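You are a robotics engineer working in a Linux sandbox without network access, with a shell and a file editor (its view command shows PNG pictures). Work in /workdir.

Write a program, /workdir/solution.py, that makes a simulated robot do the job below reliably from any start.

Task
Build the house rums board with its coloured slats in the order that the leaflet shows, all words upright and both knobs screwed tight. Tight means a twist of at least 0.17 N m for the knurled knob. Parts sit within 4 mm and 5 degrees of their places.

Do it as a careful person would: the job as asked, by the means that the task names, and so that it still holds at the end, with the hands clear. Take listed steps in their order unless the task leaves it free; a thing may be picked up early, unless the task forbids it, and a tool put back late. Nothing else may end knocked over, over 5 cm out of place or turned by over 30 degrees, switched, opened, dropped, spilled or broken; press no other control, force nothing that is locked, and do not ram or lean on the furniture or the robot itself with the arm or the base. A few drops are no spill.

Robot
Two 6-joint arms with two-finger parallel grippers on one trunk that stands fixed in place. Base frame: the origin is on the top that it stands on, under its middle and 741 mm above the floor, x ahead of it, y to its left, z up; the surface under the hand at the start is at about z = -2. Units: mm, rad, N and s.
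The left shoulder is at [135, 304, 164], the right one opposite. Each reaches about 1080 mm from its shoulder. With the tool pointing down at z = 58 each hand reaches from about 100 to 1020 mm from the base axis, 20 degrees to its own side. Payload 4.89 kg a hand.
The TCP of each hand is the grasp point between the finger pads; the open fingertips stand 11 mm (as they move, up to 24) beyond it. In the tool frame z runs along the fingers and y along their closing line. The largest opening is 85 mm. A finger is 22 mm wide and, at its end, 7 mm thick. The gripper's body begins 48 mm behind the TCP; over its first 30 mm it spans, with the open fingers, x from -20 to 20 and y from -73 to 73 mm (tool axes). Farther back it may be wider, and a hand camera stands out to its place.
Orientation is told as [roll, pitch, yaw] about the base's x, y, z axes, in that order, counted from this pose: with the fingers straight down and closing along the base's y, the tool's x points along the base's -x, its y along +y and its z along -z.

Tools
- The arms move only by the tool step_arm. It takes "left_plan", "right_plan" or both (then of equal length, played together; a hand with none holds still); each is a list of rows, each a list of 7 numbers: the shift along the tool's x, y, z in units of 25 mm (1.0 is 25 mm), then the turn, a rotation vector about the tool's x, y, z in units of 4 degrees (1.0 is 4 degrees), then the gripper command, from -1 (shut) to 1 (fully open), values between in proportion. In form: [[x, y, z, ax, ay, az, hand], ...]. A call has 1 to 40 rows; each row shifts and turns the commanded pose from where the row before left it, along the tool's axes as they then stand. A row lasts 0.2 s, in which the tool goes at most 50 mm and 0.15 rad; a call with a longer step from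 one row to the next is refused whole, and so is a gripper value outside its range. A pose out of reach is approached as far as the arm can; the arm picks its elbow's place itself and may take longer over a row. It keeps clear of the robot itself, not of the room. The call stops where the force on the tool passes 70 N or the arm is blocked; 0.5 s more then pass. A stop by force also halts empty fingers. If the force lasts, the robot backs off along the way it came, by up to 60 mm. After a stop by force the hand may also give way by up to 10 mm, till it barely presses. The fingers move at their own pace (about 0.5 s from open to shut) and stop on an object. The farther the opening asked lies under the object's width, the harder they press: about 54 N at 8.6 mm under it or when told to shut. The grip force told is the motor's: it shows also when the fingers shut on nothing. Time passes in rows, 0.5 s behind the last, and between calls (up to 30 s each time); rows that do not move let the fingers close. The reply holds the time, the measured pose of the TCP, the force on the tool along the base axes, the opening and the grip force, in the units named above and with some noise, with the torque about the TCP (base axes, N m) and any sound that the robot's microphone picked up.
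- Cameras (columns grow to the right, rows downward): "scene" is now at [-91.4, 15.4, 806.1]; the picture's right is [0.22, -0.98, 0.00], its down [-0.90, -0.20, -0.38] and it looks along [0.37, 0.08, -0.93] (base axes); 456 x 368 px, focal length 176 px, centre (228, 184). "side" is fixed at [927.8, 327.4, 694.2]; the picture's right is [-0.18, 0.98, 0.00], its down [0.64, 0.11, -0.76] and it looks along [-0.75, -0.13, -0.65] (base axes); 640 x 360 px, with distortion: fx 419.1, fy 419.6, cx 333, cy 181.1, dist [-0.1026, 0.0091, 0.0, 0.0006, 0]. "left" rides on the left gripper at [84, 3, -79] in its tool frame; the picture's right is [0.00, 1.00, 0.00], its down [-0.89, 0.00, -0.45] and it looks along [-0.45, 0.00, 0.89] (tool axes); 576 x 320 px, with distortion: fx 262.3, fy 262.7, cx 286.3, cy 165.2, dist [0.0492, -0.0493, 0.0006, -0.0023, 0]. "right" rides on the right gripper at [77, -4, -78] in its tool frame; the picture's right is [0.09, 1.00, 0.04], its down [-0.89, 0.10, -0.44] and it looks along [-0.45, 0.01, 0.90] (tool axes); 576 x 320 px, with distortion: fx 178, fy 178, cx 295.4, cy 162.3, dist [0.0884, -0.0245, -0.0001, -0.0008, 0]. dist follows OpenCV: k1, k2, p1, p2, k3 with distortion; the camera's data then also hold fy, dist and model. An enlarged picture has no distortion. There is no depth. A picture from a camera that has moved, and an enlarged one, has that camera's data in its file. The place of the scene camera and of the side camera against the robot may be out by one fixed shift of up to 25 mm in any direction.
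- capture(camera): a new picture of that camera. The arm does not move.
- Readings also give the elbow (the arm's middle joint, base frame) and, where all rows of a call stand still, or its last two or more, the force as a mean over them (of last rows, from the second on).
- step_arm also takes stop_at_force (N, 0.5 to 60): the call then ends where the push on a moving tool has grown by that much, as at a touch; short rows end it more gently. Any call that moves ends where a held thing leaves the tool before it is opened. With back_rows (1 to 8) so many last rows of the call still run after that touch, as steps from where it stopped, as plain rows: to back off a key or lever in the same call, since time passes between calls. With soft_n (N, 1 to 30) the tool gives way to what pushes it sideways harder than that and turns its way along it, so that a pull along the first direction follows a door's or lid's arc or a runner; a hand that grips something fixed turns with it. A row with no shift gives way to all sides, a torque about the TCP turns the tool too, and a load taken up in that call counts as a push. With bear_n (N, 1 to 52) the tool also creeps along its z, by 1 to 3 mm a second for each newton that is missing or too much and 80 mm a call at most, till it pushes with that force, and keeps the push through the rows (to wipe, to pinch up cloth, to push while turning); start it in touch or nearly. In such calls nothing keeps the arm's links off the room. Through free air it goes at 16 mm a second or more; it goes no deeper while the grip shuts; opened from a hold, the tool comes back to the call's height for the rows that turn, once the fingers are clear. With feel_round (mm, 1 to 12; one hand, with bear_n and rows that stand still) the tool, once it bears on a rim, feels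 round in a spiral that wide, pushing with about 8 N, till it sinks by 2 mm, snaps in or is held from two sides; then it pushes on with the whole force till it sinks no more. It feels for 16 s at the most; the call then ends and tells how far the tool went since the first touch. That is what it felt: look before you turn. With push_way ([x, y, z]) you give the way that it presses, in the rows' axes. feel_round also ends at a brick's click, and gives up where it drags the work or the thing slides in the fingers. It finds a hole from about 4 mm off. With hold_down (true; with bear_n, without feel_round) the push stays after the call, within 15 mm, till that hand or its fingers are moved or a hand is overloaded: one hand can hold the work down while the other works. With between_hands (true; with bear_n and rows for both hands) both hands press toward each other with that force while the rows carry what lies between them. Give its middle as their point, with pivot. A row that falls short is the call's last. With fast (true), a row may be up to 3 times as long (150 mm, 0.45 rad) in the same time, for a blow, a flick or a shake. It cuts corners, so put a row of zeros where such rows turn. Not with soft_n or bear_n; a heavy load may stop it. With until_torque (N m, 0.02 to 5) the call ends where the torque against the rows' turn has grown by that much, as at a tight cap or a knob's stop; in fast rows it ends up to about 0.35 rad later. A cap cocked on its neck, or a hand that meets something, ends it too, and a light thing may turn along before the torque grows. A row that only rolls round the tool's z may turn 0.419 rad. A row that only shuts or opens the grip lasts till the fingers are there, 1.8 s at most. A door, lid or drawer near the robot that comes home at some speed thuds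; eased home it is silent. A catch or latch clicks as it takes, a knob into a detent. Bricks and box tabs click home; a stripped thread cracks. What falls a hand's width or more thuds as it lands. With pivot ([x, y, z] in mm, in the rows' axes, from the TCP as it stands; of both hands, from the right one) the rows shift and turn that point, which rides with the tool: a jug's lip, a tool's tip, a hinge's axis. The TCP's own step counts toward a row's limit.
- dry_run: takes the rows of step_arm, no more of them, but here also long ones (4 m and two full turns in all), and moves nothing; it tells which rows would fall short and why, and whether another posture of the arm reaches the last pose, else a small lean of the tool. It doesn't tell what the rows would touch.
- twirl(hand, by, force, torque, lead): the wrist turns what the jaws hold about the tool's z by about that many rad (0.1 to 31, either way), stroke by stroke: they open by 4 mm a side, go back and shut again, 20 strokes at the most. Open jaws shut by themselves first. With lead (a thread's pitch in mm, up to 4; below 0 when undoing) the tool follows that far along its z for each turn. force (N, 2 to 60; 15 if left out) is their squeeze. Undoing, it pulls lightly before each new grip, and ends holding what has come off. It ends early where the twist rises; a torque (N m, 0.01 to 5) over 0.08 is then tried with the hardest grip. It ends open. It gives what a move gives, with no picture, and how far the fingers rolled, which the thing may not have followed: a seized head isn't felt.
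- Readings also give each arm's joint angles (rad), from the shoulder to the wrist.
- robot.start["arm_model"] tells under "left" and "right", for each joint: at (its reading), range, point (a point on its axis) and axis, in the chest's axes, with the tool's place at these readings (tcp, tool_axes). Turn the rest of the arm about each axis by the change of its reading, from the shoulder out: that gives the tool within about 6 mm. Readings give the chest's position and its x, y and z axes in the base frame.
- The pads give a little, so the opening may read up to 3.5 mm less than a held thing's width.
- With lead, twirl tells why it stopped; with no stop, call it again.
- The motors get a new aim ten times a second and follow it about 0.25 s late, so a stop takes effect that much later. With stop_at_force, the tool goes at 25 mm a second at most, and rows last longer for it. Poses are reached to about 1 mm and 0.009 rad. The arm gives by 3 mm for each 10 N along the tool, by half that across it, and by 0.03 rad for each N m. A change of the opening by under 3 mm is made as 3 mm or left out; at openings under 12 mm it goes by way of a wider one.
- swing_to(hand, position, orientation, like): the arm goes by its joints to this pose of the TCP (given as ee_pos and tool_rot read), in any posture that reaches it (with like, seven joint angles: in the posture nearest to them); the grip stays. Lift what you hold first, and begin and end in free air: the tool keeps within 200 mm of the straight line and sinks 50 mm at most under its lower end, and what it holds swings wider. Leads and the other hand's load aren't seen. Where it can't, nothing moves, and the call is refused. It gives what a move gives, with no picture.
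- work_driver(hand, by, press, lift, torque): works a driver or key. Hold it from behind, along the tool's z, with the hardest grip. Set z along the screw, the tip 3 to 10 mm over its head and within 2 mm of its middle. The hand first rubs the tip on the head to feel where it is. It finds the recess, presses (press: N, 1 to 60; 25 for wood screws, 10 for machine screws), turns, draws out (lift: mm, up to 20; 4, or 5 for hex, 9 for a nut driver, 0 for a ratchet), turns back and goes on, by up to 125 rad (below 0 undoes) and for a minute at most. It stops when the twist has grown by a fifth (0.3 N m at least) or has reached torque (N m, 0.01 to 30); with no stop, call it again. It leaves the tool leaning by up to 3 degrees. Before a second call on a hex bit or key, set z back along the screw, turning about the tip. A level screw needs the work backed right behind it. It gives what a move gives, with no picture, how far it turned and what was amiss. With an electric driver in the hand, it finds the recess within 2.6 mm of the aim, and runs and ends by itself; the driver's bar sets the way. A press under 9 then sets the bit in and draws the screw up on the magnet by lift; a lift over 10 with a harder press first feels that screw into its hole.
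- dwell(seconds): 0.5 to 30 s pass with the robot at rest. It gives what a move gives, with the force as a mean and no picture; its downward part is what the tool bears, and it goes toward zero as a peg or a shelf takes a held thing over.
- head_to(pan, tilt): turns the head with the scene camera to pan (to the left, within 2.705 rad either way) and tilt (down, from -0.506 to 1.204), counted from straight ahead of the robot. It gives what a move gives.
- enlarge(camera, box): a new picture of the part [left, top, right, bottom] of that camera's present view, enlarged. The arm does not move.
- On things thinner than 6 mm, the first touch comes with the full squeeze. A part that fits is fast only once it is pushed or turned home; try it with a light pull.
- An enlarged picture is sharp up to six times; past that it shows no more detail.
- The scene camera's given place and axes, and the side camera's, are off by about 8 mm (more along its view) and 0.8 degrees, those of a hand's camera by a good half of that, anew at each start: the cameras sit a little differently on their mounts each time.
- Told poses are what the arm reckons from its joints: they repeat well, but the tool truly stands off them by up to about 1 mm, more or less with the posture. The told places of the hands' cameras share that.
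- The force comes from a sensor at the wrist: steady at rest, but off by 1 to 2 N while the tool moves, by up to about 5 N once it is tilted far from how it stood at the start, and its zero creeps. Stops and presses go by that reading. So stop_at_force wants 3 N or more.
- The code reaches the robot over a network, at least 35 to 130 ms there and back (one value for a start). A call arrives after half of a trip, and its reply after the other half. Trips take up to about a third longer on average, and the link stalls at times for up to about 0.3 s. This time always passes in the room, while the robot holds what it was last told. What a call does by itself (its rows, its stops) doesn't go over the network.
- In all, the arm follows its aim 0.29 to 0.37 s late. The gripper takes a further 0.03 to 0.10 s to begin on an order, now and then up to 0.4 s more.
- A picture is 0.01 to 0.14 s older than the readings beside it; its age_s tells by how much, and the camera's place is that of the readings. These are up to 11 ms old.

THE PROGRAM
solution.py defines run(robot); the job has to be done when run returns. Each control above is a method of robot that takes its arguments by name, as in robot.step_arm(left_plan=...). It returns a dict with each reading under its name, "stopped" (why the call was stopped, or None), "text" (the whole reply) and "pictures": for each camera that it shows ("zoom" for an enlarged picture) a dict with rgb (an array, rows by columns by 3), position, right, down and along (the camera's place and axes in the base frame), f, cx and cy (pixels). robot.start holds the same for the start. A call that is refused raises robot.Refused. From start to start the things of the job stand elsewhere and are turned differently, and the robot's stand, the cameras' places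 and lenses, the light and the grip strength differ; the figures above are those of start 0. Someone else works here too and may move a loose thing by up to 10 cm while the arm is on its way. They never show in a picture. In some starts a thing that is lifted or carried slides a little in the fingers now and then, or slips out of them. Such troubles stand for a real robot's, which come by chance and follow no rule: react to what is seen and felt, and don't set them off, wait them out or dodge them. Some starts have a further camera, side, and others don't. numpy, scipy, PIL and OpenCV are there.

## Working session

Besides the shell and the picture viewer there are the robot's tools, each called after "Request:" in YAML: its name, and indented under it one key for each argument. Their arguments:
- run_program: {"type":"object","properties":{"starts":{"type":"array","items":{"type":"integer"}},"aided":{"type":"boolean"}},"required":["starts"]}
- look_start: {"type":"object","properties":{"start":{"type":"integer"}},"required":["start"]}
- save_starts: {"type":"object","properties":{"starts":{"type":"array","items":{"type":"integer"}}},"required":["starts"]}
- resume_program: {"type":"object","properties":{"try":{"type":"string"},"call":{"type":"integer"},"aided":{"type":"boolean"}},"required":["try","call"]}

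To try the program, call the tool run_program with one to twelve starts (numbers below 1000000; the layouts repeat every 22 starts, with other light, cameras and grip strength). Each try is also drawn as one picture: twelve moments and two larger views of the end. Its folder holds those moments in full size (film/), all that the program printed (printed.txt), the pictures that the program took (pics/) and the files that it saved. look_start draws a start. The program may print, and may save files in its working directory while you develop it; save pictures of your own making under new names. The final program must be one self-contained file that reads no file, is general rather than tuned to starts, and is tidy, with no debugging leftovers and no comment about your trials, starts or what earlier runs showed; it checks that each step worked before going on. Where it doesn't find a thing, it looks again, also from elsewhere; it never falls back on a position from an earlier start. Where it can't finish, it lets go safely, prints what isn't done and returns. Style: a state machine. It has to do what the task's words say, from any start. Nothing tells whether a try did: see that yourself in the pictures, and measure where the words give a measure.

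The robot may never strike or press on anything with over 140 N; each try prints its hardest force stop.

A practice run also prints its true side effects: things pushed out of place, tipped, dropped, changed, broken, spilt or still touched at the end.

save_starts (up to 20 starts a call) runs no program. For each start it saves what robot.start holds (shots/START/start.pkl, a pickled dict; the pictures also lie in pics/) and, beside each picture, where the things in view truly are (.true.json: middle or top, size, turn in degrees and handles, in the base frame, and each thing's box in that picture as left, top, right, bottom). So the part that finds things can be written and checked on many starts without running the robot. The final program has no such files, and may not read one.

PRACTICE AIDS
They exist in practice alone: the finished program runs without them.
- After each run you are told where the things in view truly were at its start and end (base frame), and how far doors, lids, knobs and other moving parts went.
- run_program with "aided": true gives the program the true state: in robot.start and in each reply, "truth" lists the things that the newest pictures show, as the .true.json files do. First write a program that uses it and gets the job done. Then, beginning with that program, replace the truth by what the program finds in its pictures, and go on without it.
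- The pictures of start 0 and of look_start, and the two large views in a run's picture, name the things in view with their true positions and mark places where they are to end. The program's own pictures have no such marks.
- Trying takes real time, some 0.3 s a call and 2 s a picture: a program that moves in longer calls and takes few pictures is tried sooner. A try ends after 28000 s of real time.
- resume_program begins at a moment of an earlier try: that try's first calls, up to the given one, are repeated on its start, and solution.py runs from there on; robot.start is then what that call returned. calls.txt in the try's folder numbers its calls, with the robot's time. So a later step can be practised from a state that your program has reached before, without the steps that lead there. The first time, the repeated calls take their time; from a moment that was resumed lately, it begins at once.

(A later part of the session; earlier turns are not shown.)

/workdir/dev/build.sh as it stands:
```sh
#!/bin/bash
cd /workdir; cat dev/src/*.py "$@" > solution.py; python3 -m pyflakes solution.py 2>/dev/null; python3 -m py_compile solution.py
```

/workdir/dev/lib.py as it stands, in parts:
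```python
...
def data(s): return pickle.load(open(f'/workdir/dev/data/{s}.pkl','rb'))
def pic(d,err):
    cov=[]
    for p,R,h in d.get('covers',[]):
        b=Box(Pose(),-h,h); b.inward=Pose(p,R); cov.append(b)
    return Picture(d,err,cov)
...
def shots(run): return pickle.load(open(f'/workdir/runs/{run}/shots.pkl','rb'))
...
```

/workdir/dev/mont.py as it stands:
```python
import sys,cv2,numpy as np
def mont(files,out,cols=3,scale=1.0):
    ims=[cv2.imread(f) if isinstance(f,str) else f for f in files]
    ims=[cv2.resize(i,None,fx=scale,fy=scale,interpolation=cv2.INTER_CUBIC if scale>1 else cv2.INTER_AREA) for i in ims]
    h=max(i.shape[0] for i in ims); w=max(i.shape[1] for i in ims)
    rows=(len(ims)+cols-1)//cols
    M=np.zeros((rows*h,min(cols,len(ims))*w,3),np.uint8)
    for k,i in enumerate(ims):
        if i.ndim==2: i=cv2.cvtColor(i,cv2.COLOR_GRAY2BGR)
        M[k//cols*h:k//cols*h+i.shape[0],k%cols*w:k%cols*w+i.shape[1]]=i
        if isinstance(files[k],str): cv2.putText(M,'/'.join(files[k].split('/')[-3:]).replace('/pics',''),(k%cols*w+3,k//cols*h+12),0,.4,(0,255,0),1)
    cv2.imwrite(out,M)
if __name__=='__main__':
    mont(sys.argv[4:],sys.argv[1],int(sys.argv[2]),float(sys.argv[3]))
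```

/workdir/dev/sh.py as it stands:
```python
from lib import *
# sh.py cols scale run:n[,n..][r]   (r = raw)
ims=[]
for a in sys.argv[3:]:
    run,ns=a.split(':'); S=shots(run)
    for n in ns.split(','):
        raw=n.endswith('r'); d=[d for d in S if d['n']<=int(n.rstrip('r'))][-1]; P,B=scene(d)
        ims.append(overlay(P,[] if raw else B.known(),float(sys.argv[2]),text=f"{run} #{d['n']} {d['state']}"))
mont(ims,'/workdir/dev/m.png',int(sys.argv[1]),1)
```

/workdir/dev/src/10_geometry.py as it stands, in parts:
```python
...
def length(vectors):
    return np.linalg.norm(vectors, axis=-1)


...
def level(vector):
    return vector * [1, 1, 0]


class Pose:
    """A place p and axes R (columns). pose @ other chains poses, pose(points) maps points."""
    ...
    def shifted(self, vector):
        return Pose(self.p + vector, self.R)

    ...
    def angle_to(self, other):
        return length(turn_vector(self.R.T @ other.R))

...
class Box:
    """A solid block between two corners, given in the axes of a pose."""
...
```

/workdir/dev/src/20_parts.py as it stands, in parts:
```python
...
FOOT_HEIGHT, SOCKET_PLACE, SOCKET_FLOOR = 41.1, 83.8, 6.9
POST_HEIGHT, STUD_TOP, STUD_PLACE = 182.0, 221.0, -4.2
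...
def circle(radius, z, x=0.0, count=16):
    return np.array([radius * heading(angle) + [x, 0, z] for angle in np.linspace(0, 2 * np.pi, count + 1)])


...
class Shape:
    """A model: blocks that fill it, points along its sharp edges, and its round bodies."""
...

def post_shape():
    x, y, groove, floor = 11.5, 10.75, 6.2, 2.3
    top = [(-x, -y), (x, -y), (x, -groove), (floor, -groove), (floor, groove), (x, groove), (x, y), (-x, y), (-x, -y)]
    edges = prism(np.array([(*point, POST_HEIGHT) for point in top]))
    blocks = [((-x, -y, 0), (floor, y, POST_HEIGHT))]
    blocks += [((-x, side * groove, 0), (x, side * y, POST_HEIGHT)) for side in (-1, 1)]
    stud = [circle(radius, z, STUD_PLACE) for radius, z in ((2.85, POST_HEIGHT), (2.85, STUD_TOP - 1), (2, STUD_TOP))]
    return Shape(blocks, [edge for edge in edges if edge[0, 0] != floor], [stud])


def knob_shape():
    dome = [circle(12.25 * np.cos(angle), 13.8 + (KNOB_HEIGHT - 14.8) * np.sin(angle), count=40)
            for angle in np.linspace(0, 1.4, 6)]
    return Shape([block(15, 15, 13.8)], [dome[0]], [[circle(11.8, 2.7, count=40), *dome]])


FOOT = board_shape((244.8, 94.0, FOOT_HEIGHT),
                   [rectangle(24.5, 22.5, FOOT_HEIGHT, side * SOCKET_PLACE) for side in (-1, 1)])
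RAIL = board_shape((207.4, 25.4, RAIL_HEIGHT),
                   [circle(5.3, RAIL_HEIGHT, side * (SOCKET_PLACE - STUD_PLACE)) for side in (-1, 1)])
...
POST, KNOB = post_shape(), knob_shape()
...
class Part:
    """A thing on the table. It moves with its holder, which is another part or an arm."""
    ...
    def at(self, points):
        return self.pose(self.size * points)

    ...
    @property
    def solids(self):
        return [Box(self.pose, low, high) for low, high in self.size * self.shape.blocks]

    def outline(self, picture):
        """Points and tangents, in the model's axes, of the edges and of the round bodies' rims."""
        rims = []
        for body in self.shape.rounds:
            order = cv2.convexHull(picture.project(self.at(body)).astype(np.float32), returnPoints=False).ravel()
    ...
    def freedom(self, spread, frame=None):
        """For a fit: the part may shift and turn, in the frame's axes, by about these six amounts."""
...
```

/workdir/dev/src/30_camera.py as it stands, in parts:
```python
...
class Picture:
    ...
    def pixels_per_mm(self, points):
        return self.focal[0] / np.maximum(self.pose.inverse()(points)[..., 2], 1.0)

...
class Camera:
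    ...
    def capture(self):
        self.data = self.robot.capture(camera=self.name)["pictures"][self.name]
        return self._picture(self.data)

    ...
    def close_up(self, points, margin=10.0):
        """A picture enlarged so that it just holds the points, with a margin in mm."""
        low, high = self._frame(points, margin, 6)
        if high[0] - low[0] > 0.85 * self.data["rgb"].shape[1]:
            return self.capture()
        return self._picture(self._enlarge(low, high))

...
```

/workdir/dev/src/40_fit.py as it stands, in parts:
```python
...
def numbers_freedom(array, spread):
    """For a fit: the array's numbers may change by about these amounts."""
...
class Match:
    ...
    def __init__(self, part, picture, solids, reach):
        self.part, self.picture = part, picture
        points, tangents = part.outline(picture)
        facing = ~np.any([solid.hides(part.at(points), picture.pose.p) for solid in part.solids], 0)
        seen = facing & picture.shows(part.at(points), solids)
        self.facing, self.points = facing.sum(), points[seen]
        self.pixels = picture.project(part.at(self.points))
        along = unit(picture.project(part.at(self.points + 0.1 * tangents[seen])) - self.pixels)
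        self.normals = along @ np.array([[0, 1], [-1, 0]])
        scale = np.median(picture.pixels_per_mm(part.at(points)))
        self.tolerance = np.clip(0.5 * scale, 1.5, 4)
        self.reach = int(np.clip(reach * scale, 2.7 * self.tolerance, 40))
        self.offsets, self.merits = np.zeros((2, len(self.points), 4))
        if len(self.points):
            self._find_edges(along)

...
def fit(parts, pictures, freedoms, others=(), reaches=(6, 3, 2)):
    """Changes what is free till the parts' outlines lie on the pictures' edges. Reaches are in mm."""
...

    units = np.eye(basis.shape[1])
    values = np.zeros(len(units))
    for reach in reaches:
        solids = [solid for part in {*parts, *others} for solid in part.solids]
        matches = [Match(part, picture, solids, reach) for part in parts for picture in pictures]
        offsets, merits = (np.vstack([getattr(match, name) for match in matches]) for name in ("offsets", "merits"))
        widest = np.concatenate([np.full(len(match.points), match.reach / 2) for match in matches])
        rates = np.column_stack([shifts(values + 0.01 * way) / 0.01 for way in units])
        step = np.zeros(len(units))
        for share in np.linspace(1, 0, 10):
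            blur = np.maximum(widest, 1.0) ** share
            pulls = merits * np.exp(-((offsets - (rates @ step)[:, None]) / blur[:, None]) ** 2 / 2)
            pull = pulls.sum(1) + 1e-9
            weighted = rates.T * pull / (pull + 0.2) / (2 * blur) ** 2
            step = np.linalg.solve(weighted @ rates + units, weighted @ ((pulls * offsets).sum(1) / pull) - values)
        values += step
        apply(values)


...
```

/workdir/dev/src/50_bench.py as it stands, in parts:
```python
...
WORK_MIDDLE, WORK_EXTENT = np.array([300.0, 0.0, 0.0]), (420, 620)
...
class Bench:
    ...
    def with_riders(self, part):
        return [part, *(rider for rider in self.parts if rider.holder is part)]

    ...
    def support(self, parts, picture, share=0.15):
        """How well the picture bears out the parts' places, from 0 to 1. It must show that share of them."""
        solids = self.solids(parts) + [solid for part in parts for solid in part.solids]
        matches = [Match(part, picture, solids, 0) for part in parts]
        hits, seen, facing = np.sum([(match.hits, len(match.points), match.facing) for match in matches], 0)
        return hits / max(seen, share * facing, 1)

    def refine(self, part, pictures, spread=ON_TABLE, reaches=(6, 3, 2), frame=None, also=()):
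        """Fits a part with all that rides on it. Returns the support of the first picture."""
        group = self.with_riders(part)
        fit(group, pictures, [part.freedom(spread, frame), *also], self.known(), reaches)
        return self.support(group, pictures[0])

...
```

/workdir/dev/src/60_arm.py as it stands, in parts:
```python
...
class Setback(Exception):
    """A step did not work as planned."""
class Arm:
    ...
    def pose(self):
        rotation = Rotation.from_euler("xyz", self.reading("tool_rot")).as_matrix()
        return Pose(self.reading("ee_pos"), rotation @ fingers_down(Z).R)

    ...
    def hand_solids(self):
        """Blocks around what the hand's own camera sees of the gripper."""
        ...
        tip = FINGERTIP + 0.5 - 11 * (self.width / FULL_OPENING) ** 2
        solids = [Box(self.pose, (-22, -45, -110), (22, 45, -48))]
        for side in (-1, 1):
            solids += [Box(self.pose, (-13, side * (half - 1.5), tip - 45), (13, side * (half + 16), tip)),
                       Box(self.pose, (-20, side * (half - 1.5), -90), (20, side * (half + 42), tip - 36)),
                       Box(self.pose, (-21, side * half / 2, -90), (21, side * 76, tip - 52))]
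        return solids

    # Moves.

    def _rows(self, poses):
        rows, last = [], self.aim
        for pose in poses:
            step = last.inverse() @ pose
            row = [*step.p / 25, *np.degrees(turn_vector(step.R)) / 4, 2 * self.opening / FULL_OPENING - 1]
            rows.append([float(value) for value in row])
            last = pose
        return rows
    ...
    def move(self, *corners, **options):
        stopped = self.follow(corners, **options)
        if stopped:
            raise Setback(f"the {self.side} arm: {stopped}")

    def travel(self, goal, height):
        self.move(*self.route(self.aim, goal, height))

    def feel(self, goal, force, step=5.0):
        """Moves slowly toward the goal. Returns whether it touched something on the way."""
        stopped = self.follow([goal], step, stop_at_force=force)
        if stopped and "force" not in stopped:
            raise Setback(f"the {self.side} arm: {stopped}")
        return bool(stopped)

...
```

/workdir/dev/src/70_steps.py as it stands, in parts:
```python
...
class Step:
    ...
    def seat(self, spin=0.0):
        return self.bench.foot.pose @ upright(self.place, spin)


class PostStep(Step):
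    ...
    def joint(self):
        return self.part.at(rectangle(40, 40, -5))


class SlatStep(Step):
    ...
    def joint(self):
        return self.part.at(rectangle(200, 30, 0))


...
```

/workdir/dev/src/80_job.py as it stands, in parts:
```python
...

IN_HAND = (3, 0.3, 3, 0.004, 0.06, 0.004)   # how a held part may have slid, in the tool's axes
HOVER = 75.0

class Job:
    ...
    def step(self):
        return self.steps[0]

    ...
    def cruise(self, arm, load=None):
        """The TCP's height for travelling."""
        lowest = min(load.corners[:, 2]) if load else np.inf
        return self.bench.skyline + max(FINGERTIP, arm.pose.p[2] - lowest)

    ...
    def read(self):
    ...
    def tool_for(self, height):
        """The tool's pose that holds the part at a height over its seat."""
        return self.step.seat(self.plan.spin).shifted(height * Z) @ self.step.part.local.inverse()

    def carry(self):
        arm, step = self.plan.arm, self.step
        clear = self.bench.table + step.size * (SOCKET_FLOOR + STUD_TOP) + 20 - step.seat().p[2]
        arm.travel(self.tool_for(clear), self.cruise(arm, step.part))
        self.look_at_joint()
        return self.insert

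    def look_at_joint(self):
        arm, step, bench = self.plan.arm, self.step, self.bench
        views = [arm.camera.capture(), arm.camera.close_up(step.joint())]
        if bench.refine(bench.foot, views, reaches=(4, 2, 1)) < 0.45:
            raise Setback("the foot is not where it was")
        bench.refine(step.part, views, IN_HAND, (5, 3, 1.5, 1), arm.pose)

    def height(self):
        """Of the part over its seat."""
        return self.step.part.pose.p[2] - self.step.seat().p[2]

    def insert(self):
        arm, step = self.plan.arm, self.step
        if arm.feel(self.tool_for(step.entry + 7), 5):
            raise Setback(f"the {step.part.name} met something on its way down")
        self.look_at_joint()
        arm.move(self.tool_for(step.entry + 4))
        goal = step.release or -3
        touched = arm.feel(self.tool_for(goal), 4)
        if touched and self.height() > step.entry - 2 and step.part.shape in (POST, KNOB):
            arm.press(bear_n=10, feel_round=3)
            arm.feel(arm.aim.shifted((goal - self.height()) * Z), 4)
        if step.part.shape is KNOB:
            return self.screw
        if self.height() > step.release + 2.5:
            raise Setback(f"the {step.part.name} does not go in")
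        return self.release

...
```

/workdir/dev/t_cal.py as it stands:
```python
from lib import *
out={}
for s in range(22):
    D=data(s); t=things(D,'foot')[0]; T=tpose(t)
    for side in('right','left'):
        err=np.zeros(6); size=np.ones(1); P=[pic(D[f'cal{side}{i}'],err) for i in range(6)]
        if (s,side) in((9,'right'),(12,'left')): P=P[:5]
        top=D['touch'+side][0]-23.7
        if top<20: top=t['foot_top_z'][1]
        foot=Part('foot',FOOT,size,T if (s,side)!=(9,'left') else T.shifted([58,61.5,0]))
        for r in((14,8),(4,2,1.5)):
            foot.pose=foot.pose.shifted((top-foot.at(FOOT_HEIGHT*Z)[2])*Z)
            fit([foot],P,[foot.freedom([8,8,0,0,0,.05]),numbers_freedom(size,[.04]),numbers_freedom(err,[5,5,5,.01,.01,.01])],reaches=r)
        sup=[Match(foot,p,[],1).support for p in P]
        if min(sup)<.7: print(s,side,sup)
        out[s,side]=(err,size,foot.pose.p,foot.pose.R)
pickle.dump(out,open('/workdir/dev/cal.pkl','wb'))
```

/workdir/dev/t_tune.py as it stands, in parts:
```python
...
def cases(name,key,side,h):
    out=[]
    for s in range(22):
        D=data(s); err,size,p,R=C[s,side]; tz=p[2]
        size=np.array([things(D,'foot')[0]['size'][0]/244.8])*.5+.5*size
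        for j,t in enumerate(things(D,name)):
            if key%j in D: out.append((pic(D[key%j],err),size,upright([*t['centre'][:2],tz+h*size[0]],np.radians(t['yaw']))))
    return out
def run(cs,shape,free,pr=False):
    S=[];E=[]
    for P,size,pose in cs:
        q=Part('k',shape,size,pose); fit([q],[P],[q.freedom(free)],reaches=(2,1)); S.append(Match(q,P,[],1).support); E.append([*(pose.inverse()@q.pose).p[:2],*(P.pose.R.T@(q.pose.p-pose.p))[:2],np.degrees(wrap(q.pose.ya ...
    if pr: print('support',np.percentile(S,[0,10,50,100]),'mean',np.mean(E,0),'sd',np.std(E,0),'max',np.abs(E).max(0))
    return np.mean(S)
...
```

View /workdir/dev/m.png

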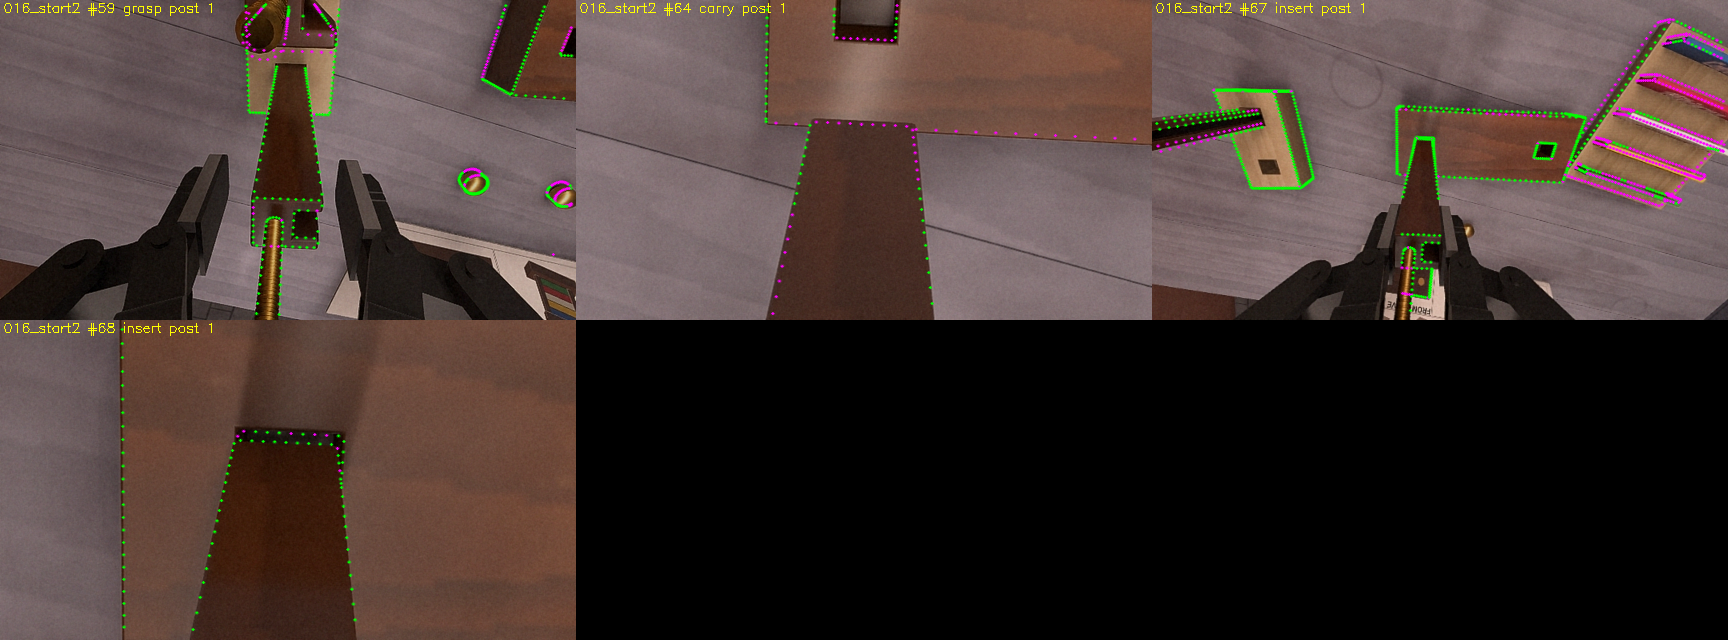

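```bash
cd /workdir/dev && python3 - <<'E'
f='src/40_fit.py'; s=open(f).read()
s=s.replace("""        self.offsets, self.merits = np.zeros""","""        self.noise = np.hypot(0.4, 0.15 * picture.pixels_per_mm(part.at(self.points)))
        self.offsets, self.merits = np.zeros""")
s=s.replace("""        rates = np.column""","""        noise = np.concatenate([match.noise for match in matches])
        # Points on one edge share their errors, so a match counts as a dozen measures at most.
        worth = np.concatenate([np.full(len(match.points), 12 / max(len(match.points), 100)) for match in matches])
        rates = np.column""")
s=s.replace("blur = np.maximum(widest, 1.0) ** share","blur = widest ** share * (2 * noise) ** (1 - share)").replace("weighted = rates.T * pull / (pull + 0.2) / (2 * blur) ** 2","weighted = rates.T * worth * pull / (pull + 0.2) / (blur / 2) ** 2")
open(f,'w').write(s)
E
cat >> t_cal.py <<'E'
R=[]
for (s,side),(err,size,p,Rm) in out.items():
    if s in(9,12): continue
    D=data(s); r=[]
    for i in range(6):
        P=pic(D[f'cal{side}{i}'],err); f=Part('f',FOOT,size,Pose(p,Rm)); fit([f],[P],[f.freedom([3,3,0,0,0,.02])],reaches=(2,1)); r.append([*(f.pose.p-p)[:2],np.degrees(f.pose.yaw-Pose(p,Rm).yaw)])
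    R.append(r)
R=np.array(R); print('per view sd',R.std(0).T); print(np.abs(R).max((0,1)))
exec(open('/workdir/dev/t_tune.py').read().split('def tune')[0])
run(cases('knob','knob%dz','right',0),KNOB,[3,3,0,0,0,0],True)
run(cases('groov','grooved%dz','right',SOCKET_FLOOR),POST,[3,3,0,0,0,.05],True)
run(cases('rail','rail%dw','left',0),RAIL,[3,3,0,0,0,.05],True)
E
python3 t_cal.py; cat ../runs/016_start2/pics/*right*.json | tail -c 700
```

```text
per view sd [[0.15 0.11 0.12 0.12 0.14 0.14]
 [0.11 0.14 0.13 0.12 0.12 0.11]
 [0.02 0.03 0.04 0.03 0.03 0.02]]
[0.46 0.37 0.11]
support [0.85 0.87 0.89 0.92] mean [-0.04  0.05 -0.08  0.06  0.  ] sd [0.37 0.49 0.49 0.33 0.  ] max [1.04 1.39 1.39 0.94 0.  ]
support [0.54 0.55 0.71 0.78] mean [ 0.31 -0.04  0.08  0.4   0.1 ] sd [0.59 0.39 0.39 0.45 0.83] max [1.5  0.91 0.91 1.32 1.72]
support [0.78 0.79 0.84 0.87] mean [-0.12 -0.08 -0.09 -0.2  -0.03] sd [0.49 0.37 0.37 0.41 0.4 ] max [1.03 0.95 0.95 0.93 0.81]
, -0.3789, -0.9253], "f": 194.6, "cx": 274.9, "cy": 165.1, "fy": 194.8, "dist": [0.0627, -0.0133, 0.0006, -0.0015, 0], "model": "radial", "age_s": 0.043}{"position": [304.0, -81.7, 497.0], "right": [-0.2398, 0.9708, 0.0113], "down": [0.8982, 0.2174, 0.382], "along": [0.3684, 0.1017, -0.9241], "f": 194.6, "cx": 274.9, "cy": 165.1, "fy": 194.8, "dist": [0.0627, -0.0133, 0.0006, -0.0015, 0], "model": "radial", "age_s": 0.041}{"position": [308.5, -79.8, 296.7], "right": [-0.2338, 0.9723, 0.0063], "down": [0.9031, 0.2148, 0.3719], "along": [0.3603, 0.0927, -0.9282], "f": 194.6, "cx": 274.9, "cy": 165.1, "fy": 194.8, "dist": [0.0627, -0.0133, 0.0006, -0.0015, 0], "model": "radial", "age_s": 0.042}
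```

```bash
cd /workdir/dev && python3 - <<'E'
f='src/80_job.py'; s=open(f).read()
s=s.replace("""IN_HAND = (3, 0.3, 3, 0.004, 0.06, 0.004)   # how a held part may have slid, in the tool's axes
""","""SETTLED = (0.4, 0.25, 0.25, 0.003, 0.005, 0.004)     # how a held part may be off, in the tool's axes
SLID = (5, 0.25, 5, 0.003, 0.1, 0.004)
""")
s=s.replace("""        bench.refine(step.part, views, IN_HAND, (5, 3, 1.5, 1), arm.pose)
""","""        start, tries = step.part.pose, []
        for spread, reaches, doubt in ((SETTLED, (1.5, 1), 0), (SLID, (10, 6, 3, 1.5, 1), 0.1)):
            step.part.pose = start
            tries.append((bench.refine(step.part, views, spread, reaches, arm.pose) - doubt, step.part.pose))
        step.part.pose = max(tries, key=lambda pair: pair[0])[1]
        self.head.close_up(np.vstack([step.part.corners, step.joint()]), 25)
""")
s=s.replace("""        arm.move(self.tool_for(step.entry + 4))
        goal = step.release or -3
        touched = arm.feel(self.tool_for(goal), 4)
""","""        if self.tool_for(0).angle_to(arm.pose) > 0.012:
            arm.move(self.tool_for(step.entry + 5))
        arm.move(self.shift_to(step.entry + 2))
        goal = step.release or -3
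        touched = arm.feel(self.shift_to(goal), 4)
""").replace("""    def carry(self):""",'''    def shift_to(self, height):
        """The same by a mere shift, going by where the part is now."""
        return self.plan.arm.aim.shifted(self.step.seat().p + height * Z - self.step.part.pose.p)

    def carry(self):''')
open(f,'w').write(s)
E
bash build.sh dev/h_debug.py
```

```text
(no output)
```

Request:
run_program:
  starts: [2]
  aided: true

```text
start 2: the program ran to its end; ended at 359 s after 214 calls; force stops 0; side effects: board rail is still touched; picture: runs/017_start2/film.png
truly, at the start (base frame, mm): board foot middle [364.0, 14.0, 13.0], turned -79.0 degrees; grooved post middle [399.0, -293.0, 111.0], turned 104.0 degrees; grooved post middle [468.0, -276.0, 111.0], turned 102.0 degrees; mint slat middle [374.0, 248.0, 14.0], turned 84.0 degrees; hibiscus slat middle [246.0, 261.0, 14.0], turned 84.0 degrees; coconut slat middle [289.0, 257.0, 14.0], turned 84.0 degrees; banana slat middle [332.0, 253.0, 14.0], turned -96.0 degrees; coffee slat middle [203.0, 265.0, 14.0], turned -96.0 degrees; title rail middle [170.0, -246.0, 7.0], turned -89.0 degrees; knurled knob middle [529.0, 48.0, 2.0], turned -67.0 degrees; knurled knob middle [539.0, -55.0, 2.0], turned 23.0 degrees; leaflet middle [704.0, 57.0, 115.0], turned -91.0 degrees; post block middle [433.0, -285.0, 10.0], turned -76.0 degrees; slat block middle [289.0, 257.0, 0.0], turned -96.0 degrees
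truly, at the end (base frame, mm): board foot middle [364.0, 14.0, 13.0], turned -79.0 degrees; grooved post middle [348.0, 96.0, 111.0], turned -79.0 degrees; grooved post middle [380.0, -68.0, 111.0], turned 101.0 degrees; mint slat middle [364.0, 15.0, 48.0], turned 101.0 degrees; hibiscus slat middle [363.0, 14.0, 77.0], turned 101.0 degrees; coconut slat middle [364.0, 15.0, 107.0], turned 101.0 degrees; banana slat middle [364.0, 14.0, 136.0], turned -79.0 degrees; coffee slat middle [364.0, 14.0, 165.0], turned -80.0 degrees; title rail middle [364.0, 14.0, 253.0], turned -79.0 degrees; knurled knob middle [529.0, 48.0, 2.0], turned -67.0 degrees; knurled knob middle [539.0, -55.0, 2.0], turned 23.0 degrees; slat block middle [289.0, 257.0, 0.0], turned -95.0 degrees; leaflet middle [704.0, 57.0, 115.0], turned -91.0 degrees; post block middle [433.0, -285.0, 10.0], turned -76.0 degrees
!! 214 carry rail the foot is not where it was
calls 214 t 359 real 387 cpu 33
```

```bash
cd /workdir/dev && cat > lg.sh <<'E'
#!/bin/bash
# lg.sh run from to
sed -n "/$2/,/${3:-NEVER}/p" /workdir/runs/$1/log.txt | sed "s/step_arm //; s/{'stop_at_force': \([0-9.]*\)}/F\1/; s/stopped in row \([0-9]*\) .*force on the tool changed.*/TOUCH/; s/tilt est 0.0 true 0//; s/, /,/g; s/  */ /g; s/\[ /[/g; s/ \]/]/g" | cut -c1-${W:-190}
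E
chmod +x lg.sh; ./lg.sh 017_start2 "== insert post 1" "== release"; ./lg.sh 017_start2 "== insert post 2" "== release";  ./lg.sh 017_start2 "== approach slat 1" "== choose slat 2"; ./lg.sh 017_start2 "== approach rail"; python3 -c "
from lib import *
print([(d['n'],d['cam'][0],d['state']) for d in shots('017_start2') if 'slat 1' in d['state'] or 'rail' in d['state']])"
```

```text
== insert post 1 call 65 t 127
 #66 r F5 [381.2,-68.1,218.1] [0.0,-0.005,0.187] [0.3,-0.4,-1.0] [0.07,0.05,0.0] 23.6
 refine foot 0.78 moved [-0.2 0.6 0.] [0. 0. -0.1] ERR [-0.2 -1.5 0.8] yaw -0.4 boar
 refine post 0.87 moved [0.2 -0.3 0.1] [-0.1 -0.1 -0.] ERR [0.1 -1.7 0.] yaw -0.2 tilt est 0.2 true 0 groo
 refine post 0.86 moved [0.3 2.8 -0.6] [1.2 -0.1 0.] ERR [0.1 -1. -0.7] yaw -0.2 tilt est 1.1 true 0 groo
 #70 r [380.4,-67.3,213.8] [0.0,-0.005,0.187] [0.7,-0.3,-0.9] [0.06,0.1,0.0] 23.6
 #71 r F4 [380.2,-67.2,177.5] [0.0,-0.005,0.187] [1.2,-0.5,0.4] [0.05,0.16,0.0] 23.6 TOUCH
== release post 1 call 71 t 140
== insert post 2 call 86 t 161
 #87 r F5 [350.9,96.1,216.1] [-0.004,-0.007,1.758] [0.6,0.0,-0.4] [0.0,0.11,-0.01] 21.6
 refine foot 0.85 moved [-0.3 -0.2 0.] [0. 0. 0.1] ERR [0.2 -0.5 0.8] yaw -0.3 boar
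 refine post 0.58 moved [0.3 -0.2 0.] [-0.1 -0.2 -0.] ERR [-1.1 0.8 -0.7] yaw -0.2 tilt est 0.2 true 0 groo
 refine post 0.59 moved [0.1 -0.2 -1.2] [-0.1 -0.6 0.] ERR [-2.1 0.8 -1.9] yaw -0.2 tilt est 0.5 true 0 groo
 #91 r [347.8,96.2,212.9] [-0.004,-0.007,1.758] [0.6,-0.4,-0.7] [0.06,0.1,-0.03] 21.6
 #92 r F4 [348.0,96.5,177.3] [-0.004,-0.007,1.758] [0.3,0.0,0.6] [0.04,0.09,0.0] 21.6 TOUCH
== release post 2 call 92 t 174
== approach slat 1 call 98 t 183
 #99 l [371.7,230.9,108.7] [-0.005,0.007,-1.663] [0.6,-0.4,1.1] [0.06,0.09,0.0] 23.9
 refine slat block 0.80 moved [0.3 -0.9 0.] [0. 0. 0.] ERR [-0.1 0.3 1.] yaw 0.6 slat
 refine slat 0.87 moved [-0.2 -0.6 -0.] [0. 0. 0.1] ERR [0.6 -0.5 0.4] yaw 0.6 mint
== grasp slat 1 call 100 t 190
 #101 l F6 [373.6,230.1,34.2] [0.005,-0.002,-1.663] [0.1,-0.8,1.0] [0.1,0.02,0.0] 23.9
 refine slat 0.84 moved [-0.5 0.1 -0.] [0. 0. 0.1] ERR [0.1 -0.4 0.4] yaw 0.8 mint
 #103 l [373.4,230.1,34.0] [0.005,-0.002,-1.665] [-0.6,-0.7,0.8] [0.13,0.06,-0.04] 6.8
 #104 l [373.0,230.3,69.2] [0.005,-0.002,-1.663] [0.9,-0.2,0.3] [0.02,0.13,-0.02] 6.8
== carry slat 1 call 104 t 198
 #105 l [366.9,-2.9,274.5] [0.002,-0.002,-1.387] [0.0,0.1,0.1] [-0.02,0.0,0.01] 6.8
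 refine foot 0.78 moved [-0.2 0.7 0.] [0. 0. 0.3] ERR [0.2 0.4 0.8] yaw -0.1 boar
 refine slat 0.91 moved [-0. -0.3 0.1] [-0.1 -0. 0.2] ERR [-0.3 0.1 -0.1] yaw 0.7 tilt est 0.2 true 0 mint
 refine slat 0.89 moved [-1.1 -0.3 0.9] [-0.1 -1.1 0.2] ERR [-1.6 0.1 0.8] yaw 0.7 tilt est 1.1 true 0 mint
== insert slat 1 call 108 t 201
 #109 l F5 [365.4,-2.7,222.1] [0.002,-0.002,-1.387] [0.4,-0.4,0.9] [0.05,0.07,0.02] 6.8
 refine foot 0.73 moved [0.1 0.3 0.] [0. 0. 0.1] ERR [0.3 0.7 0.8] yaw 0.0 boar
 refine slat 0.89 moved [-0. 0. 0.1] [-0.1 -0. 0.1] ERR [-0.2 -0.3 0.6] yaw 0.8 tilt est 0.3 true 0 mint
 refine slat 0.91 moved [0.9 -0. 2.1] [-0.1 -1.1 0.1] ERR [0.5 -0.4 2.6] yaw 0.8 tilt est 1.1 true 0 mint
 #113 l [366.4,-3.7,218.3] [0.002,-0.002,-1.387] [0.0,0.1,0.9] [-0.03,0.02,0.0] 6.8
 #114 l F4 [366.7,-3.8,98.2] [0.002,-0.002,-1.387] [-0.1,-0.4,0.2] [0.05,-0.01,0.01] 6.8
== release slat 1 call 114 t 212
 #115 l [366.6,-3.8,98.1] [0.002,-0.002,-1.387] [0.1,-0.4,0.3] [0.06,0.02,0.01] 23.9
 #116 l [366.3,-3.3,288.8] [0.002,-0.002,-1.387] [0.2,-0.1,-0.2] [0.0,0.03,-0.03] 23.9
== check slat 1 call 116 t 216
 refine foot 0.71 moved [-0.3 -0.6 0.] [0. 0. 0.1] ERR [0.1 0.1 0.8] yaw 0.1 boar
== choose slat 2 call 117 t 216
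== approach rail call 205 t 341
 #206 l [166.6,-249.6,95.2] [-0.002,0.002,-1.56] [0.7,-0.1,0.8] [0.0,0.1,0.02] 44.8
 refine rail 0.82 moved [1. -0.1 0.] [0. 0. -0.2] ERR [-0.2 -0.1 0.9] yaw -0.1 titl
 refine rail 0.82 moved [0. 0. 0.] [0. 0. -0.] ERR [-0.2 -0.1 0.9] yaw -0.1 titl
== grasp rail call 207 t 347
 #208 l F6 [167.4,-248.2,20.0] [0.0,0.002,-1.56] [0.8,0.3,1.0] [-0.05,0.13,0.01] 44.8
 refine rail 0.80 moved [-0.3 0.3 0.] [0. 0. 0.] ERR [-0.4 0.2 0.9] yaw -0.0 titl
 #210 l [167.5,-248.1,20.3] [0.0,0.0,-1.559] [0.3,-0.1,0.6] [-0.02,0.05,0.0] 25.6
 #211 l [167.4,-248.0,55.8] [0.0,0.0,-1.559] [0.5,0.1,-0.6] [-0.03,0.09,-0.02] 25.6
== carry rail call 211 t 355
 #212 l [364.0,12.0,266.5] [0.003,-0.003,-1.388] [0.6,-0.1,-0.2] [0.01,0.1,0.01] 25.6
 refine foot 0.00 moved [0. 0. 0.] [0. 0. 0.] ERR [-0.4 -0.4 0.8] yaw -0.4 boar
!! Setback('the foot is not where it was')
[(100, 'l', 'approach slat 1'), (102, 'l', 'grasp slat 1'), (106, 'l', 'carry slat 1'), (107, 'l', 'carry slat 1'), (108, 's', 'carry slat 1'), (110, 'l', 'insert slat 1'), (111, 'l', 'insert slat 1'), (112, 's', 'insert slat 1'), (117, 'l', 'check slat 1'), (207, 'l', 'approach rail'), (209, 'l', 'grasp rail'), (213, 'l', 'carry rail'), (214, 'l', 'carry rail')]
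```

```bash
cd /workdir/dev && python3 sh.py 3 1 017_start2:88,89,90,110,112r,117,209,213,214
```

```text
(no output)
```

View /workdir/dev/m.png

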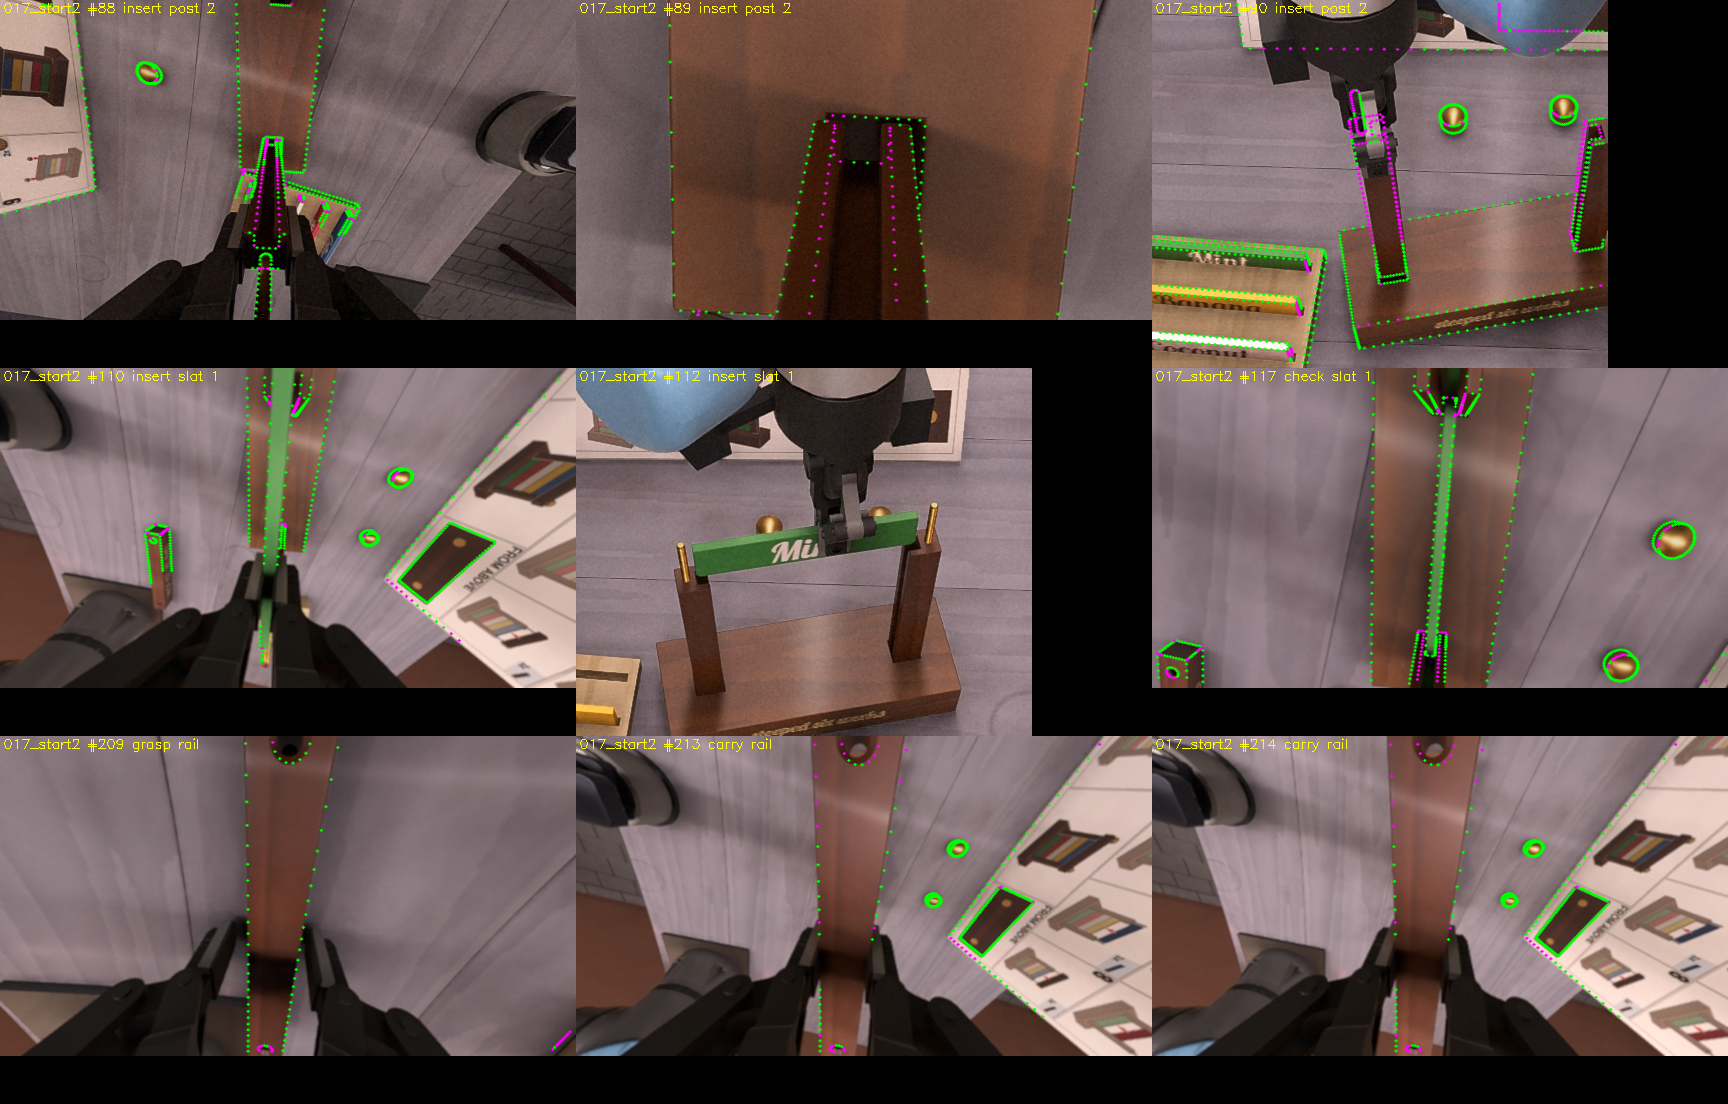

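```bash
cd /workdir/dev && python3 - <<'E'
f='src/20_parts.py'; s=open(f).read()
a=s.index("def post_shape"); b=s.index("def knob_shape")
s=s[:a]+'''def post_shape():
    """The groove faces +x and widens at the top."""
    def section(groove, floor, z):
        half = [(-11.5, 10.75), (11.5, 10.75), (11.5, groove), (floor, groove)]
        return np.array([(x, y, z) for x, y in half] + [(x, -y, z) for x, y in half[::-1]] + [(*half[0], z)])

    bottom, neck, top = section(4.1, 3.5, 0), section(4.1, 3.5, POST_HEIGHT - 10), section(6.2, 2.3, POST_HEIGHT)
    edges = [(bottom[index], (neck if index in (2, 5) else top)[index]) for index in (0, 1, 2, 5, 6, 7)]
    blocks = [(bottom[7], (2.3, *top[0, 1:])), ((-11.5, 4.1, 0), top[1]), ((-11.5, -4.1, 0), top[6])]
    stud = [circle(radius, z, STUD_PLACE) for radius, z in ((2.85, POST_HEIGHT), (2.85, STUD_TOP - 1), (2, STUD_TOP))]
    return Shape(blocks, [bottom, top, *edges], [stud])


'''+s[b:]
open(f,'w').write(s)
f='src/80_job.py'; s=open(f).read()
a=s.index("    def carry(self)"); b=s.index("    def height(self)")
s=s[:a]+'''    def carry(self):
        arm, step = self.plan.arm, self.step
        clear = self.bench.table + step.size * (SOCKET_FLOOR + STUD_TOP) + 20 - step.seat().p[2]
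        over = self.tool_for(clear)
        aside = min((over @ Pose(side * 55 * Y) for side in (-1, 1)), key=lambda pose: length(level(pose.p) - WORK_MIDDLE))
        arm.travel(aside, self.cruise(arm, step.part))
        if self.bench.refine(self.bench.foot, [arm.camera.capture()], reaches=(6, 3, 2)) < 0.45:
            raise Setback("the foot is not where it was")
        arm.move(self.tool_for(clear))
        self.look_at_joint()
        return self.insert

    def look_at_joint(self):
        arm, step, bench = self.plan.arm, self.step, self.bench
        board = bench.with_riders(bench.foot)
        views = [arm.camera.close_up(step.joint())]
        bench.refine(bench.foot, views, (1, 1, 0, 0, 0, 0.004), (3, 2, 1))
        views.append(self.head.close_up(np.vstack([part.corners for part in (step.part, *board)])))
        views[-1].covers = arm.solids()
        bench.refine(bench.foot, views[-1:], np.zeros(6), also=[numbers_freedom(self.head.error, (4, 4, 4, 0.004, 0.004, 0.004))])
        start, tries = step.part.pose, []
        for spread, reaches, doubt in ((SETTLED, (1.5, 1), 0), (SLID, (10, 6, 3, 1.5, 1), 0.08)):
            step.part.pose = start
            bench.refine(step.part, views, spread, reaches, arm.pose)
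            tries.append((np.mean([bench.support([step.part], view) for view in views]) - doubt, step.part.pose))
        step.part.pose = max(tries, key=lambda pair: pair[0])[1]

'''+s[b:]
open(f,'w').write(s)
f='src/60_arm.py'; s=open(f).read()
s=s.replace('''    # Moves.
''','''    def solids(self):
        """Blocks around the whole arm."""
        balls = zip(*self.balls(self.pose, self.width))
        return self.hand_solids() + [Box(Pose(centre, self.pose.R), [-radius] * 3, [radius] * 3) for centre, radius in balls]

    # Moves.
''')
open(f,'w').write(s)
E
bash build.sh dev/h_debug.py
```

```text
(no output)
```

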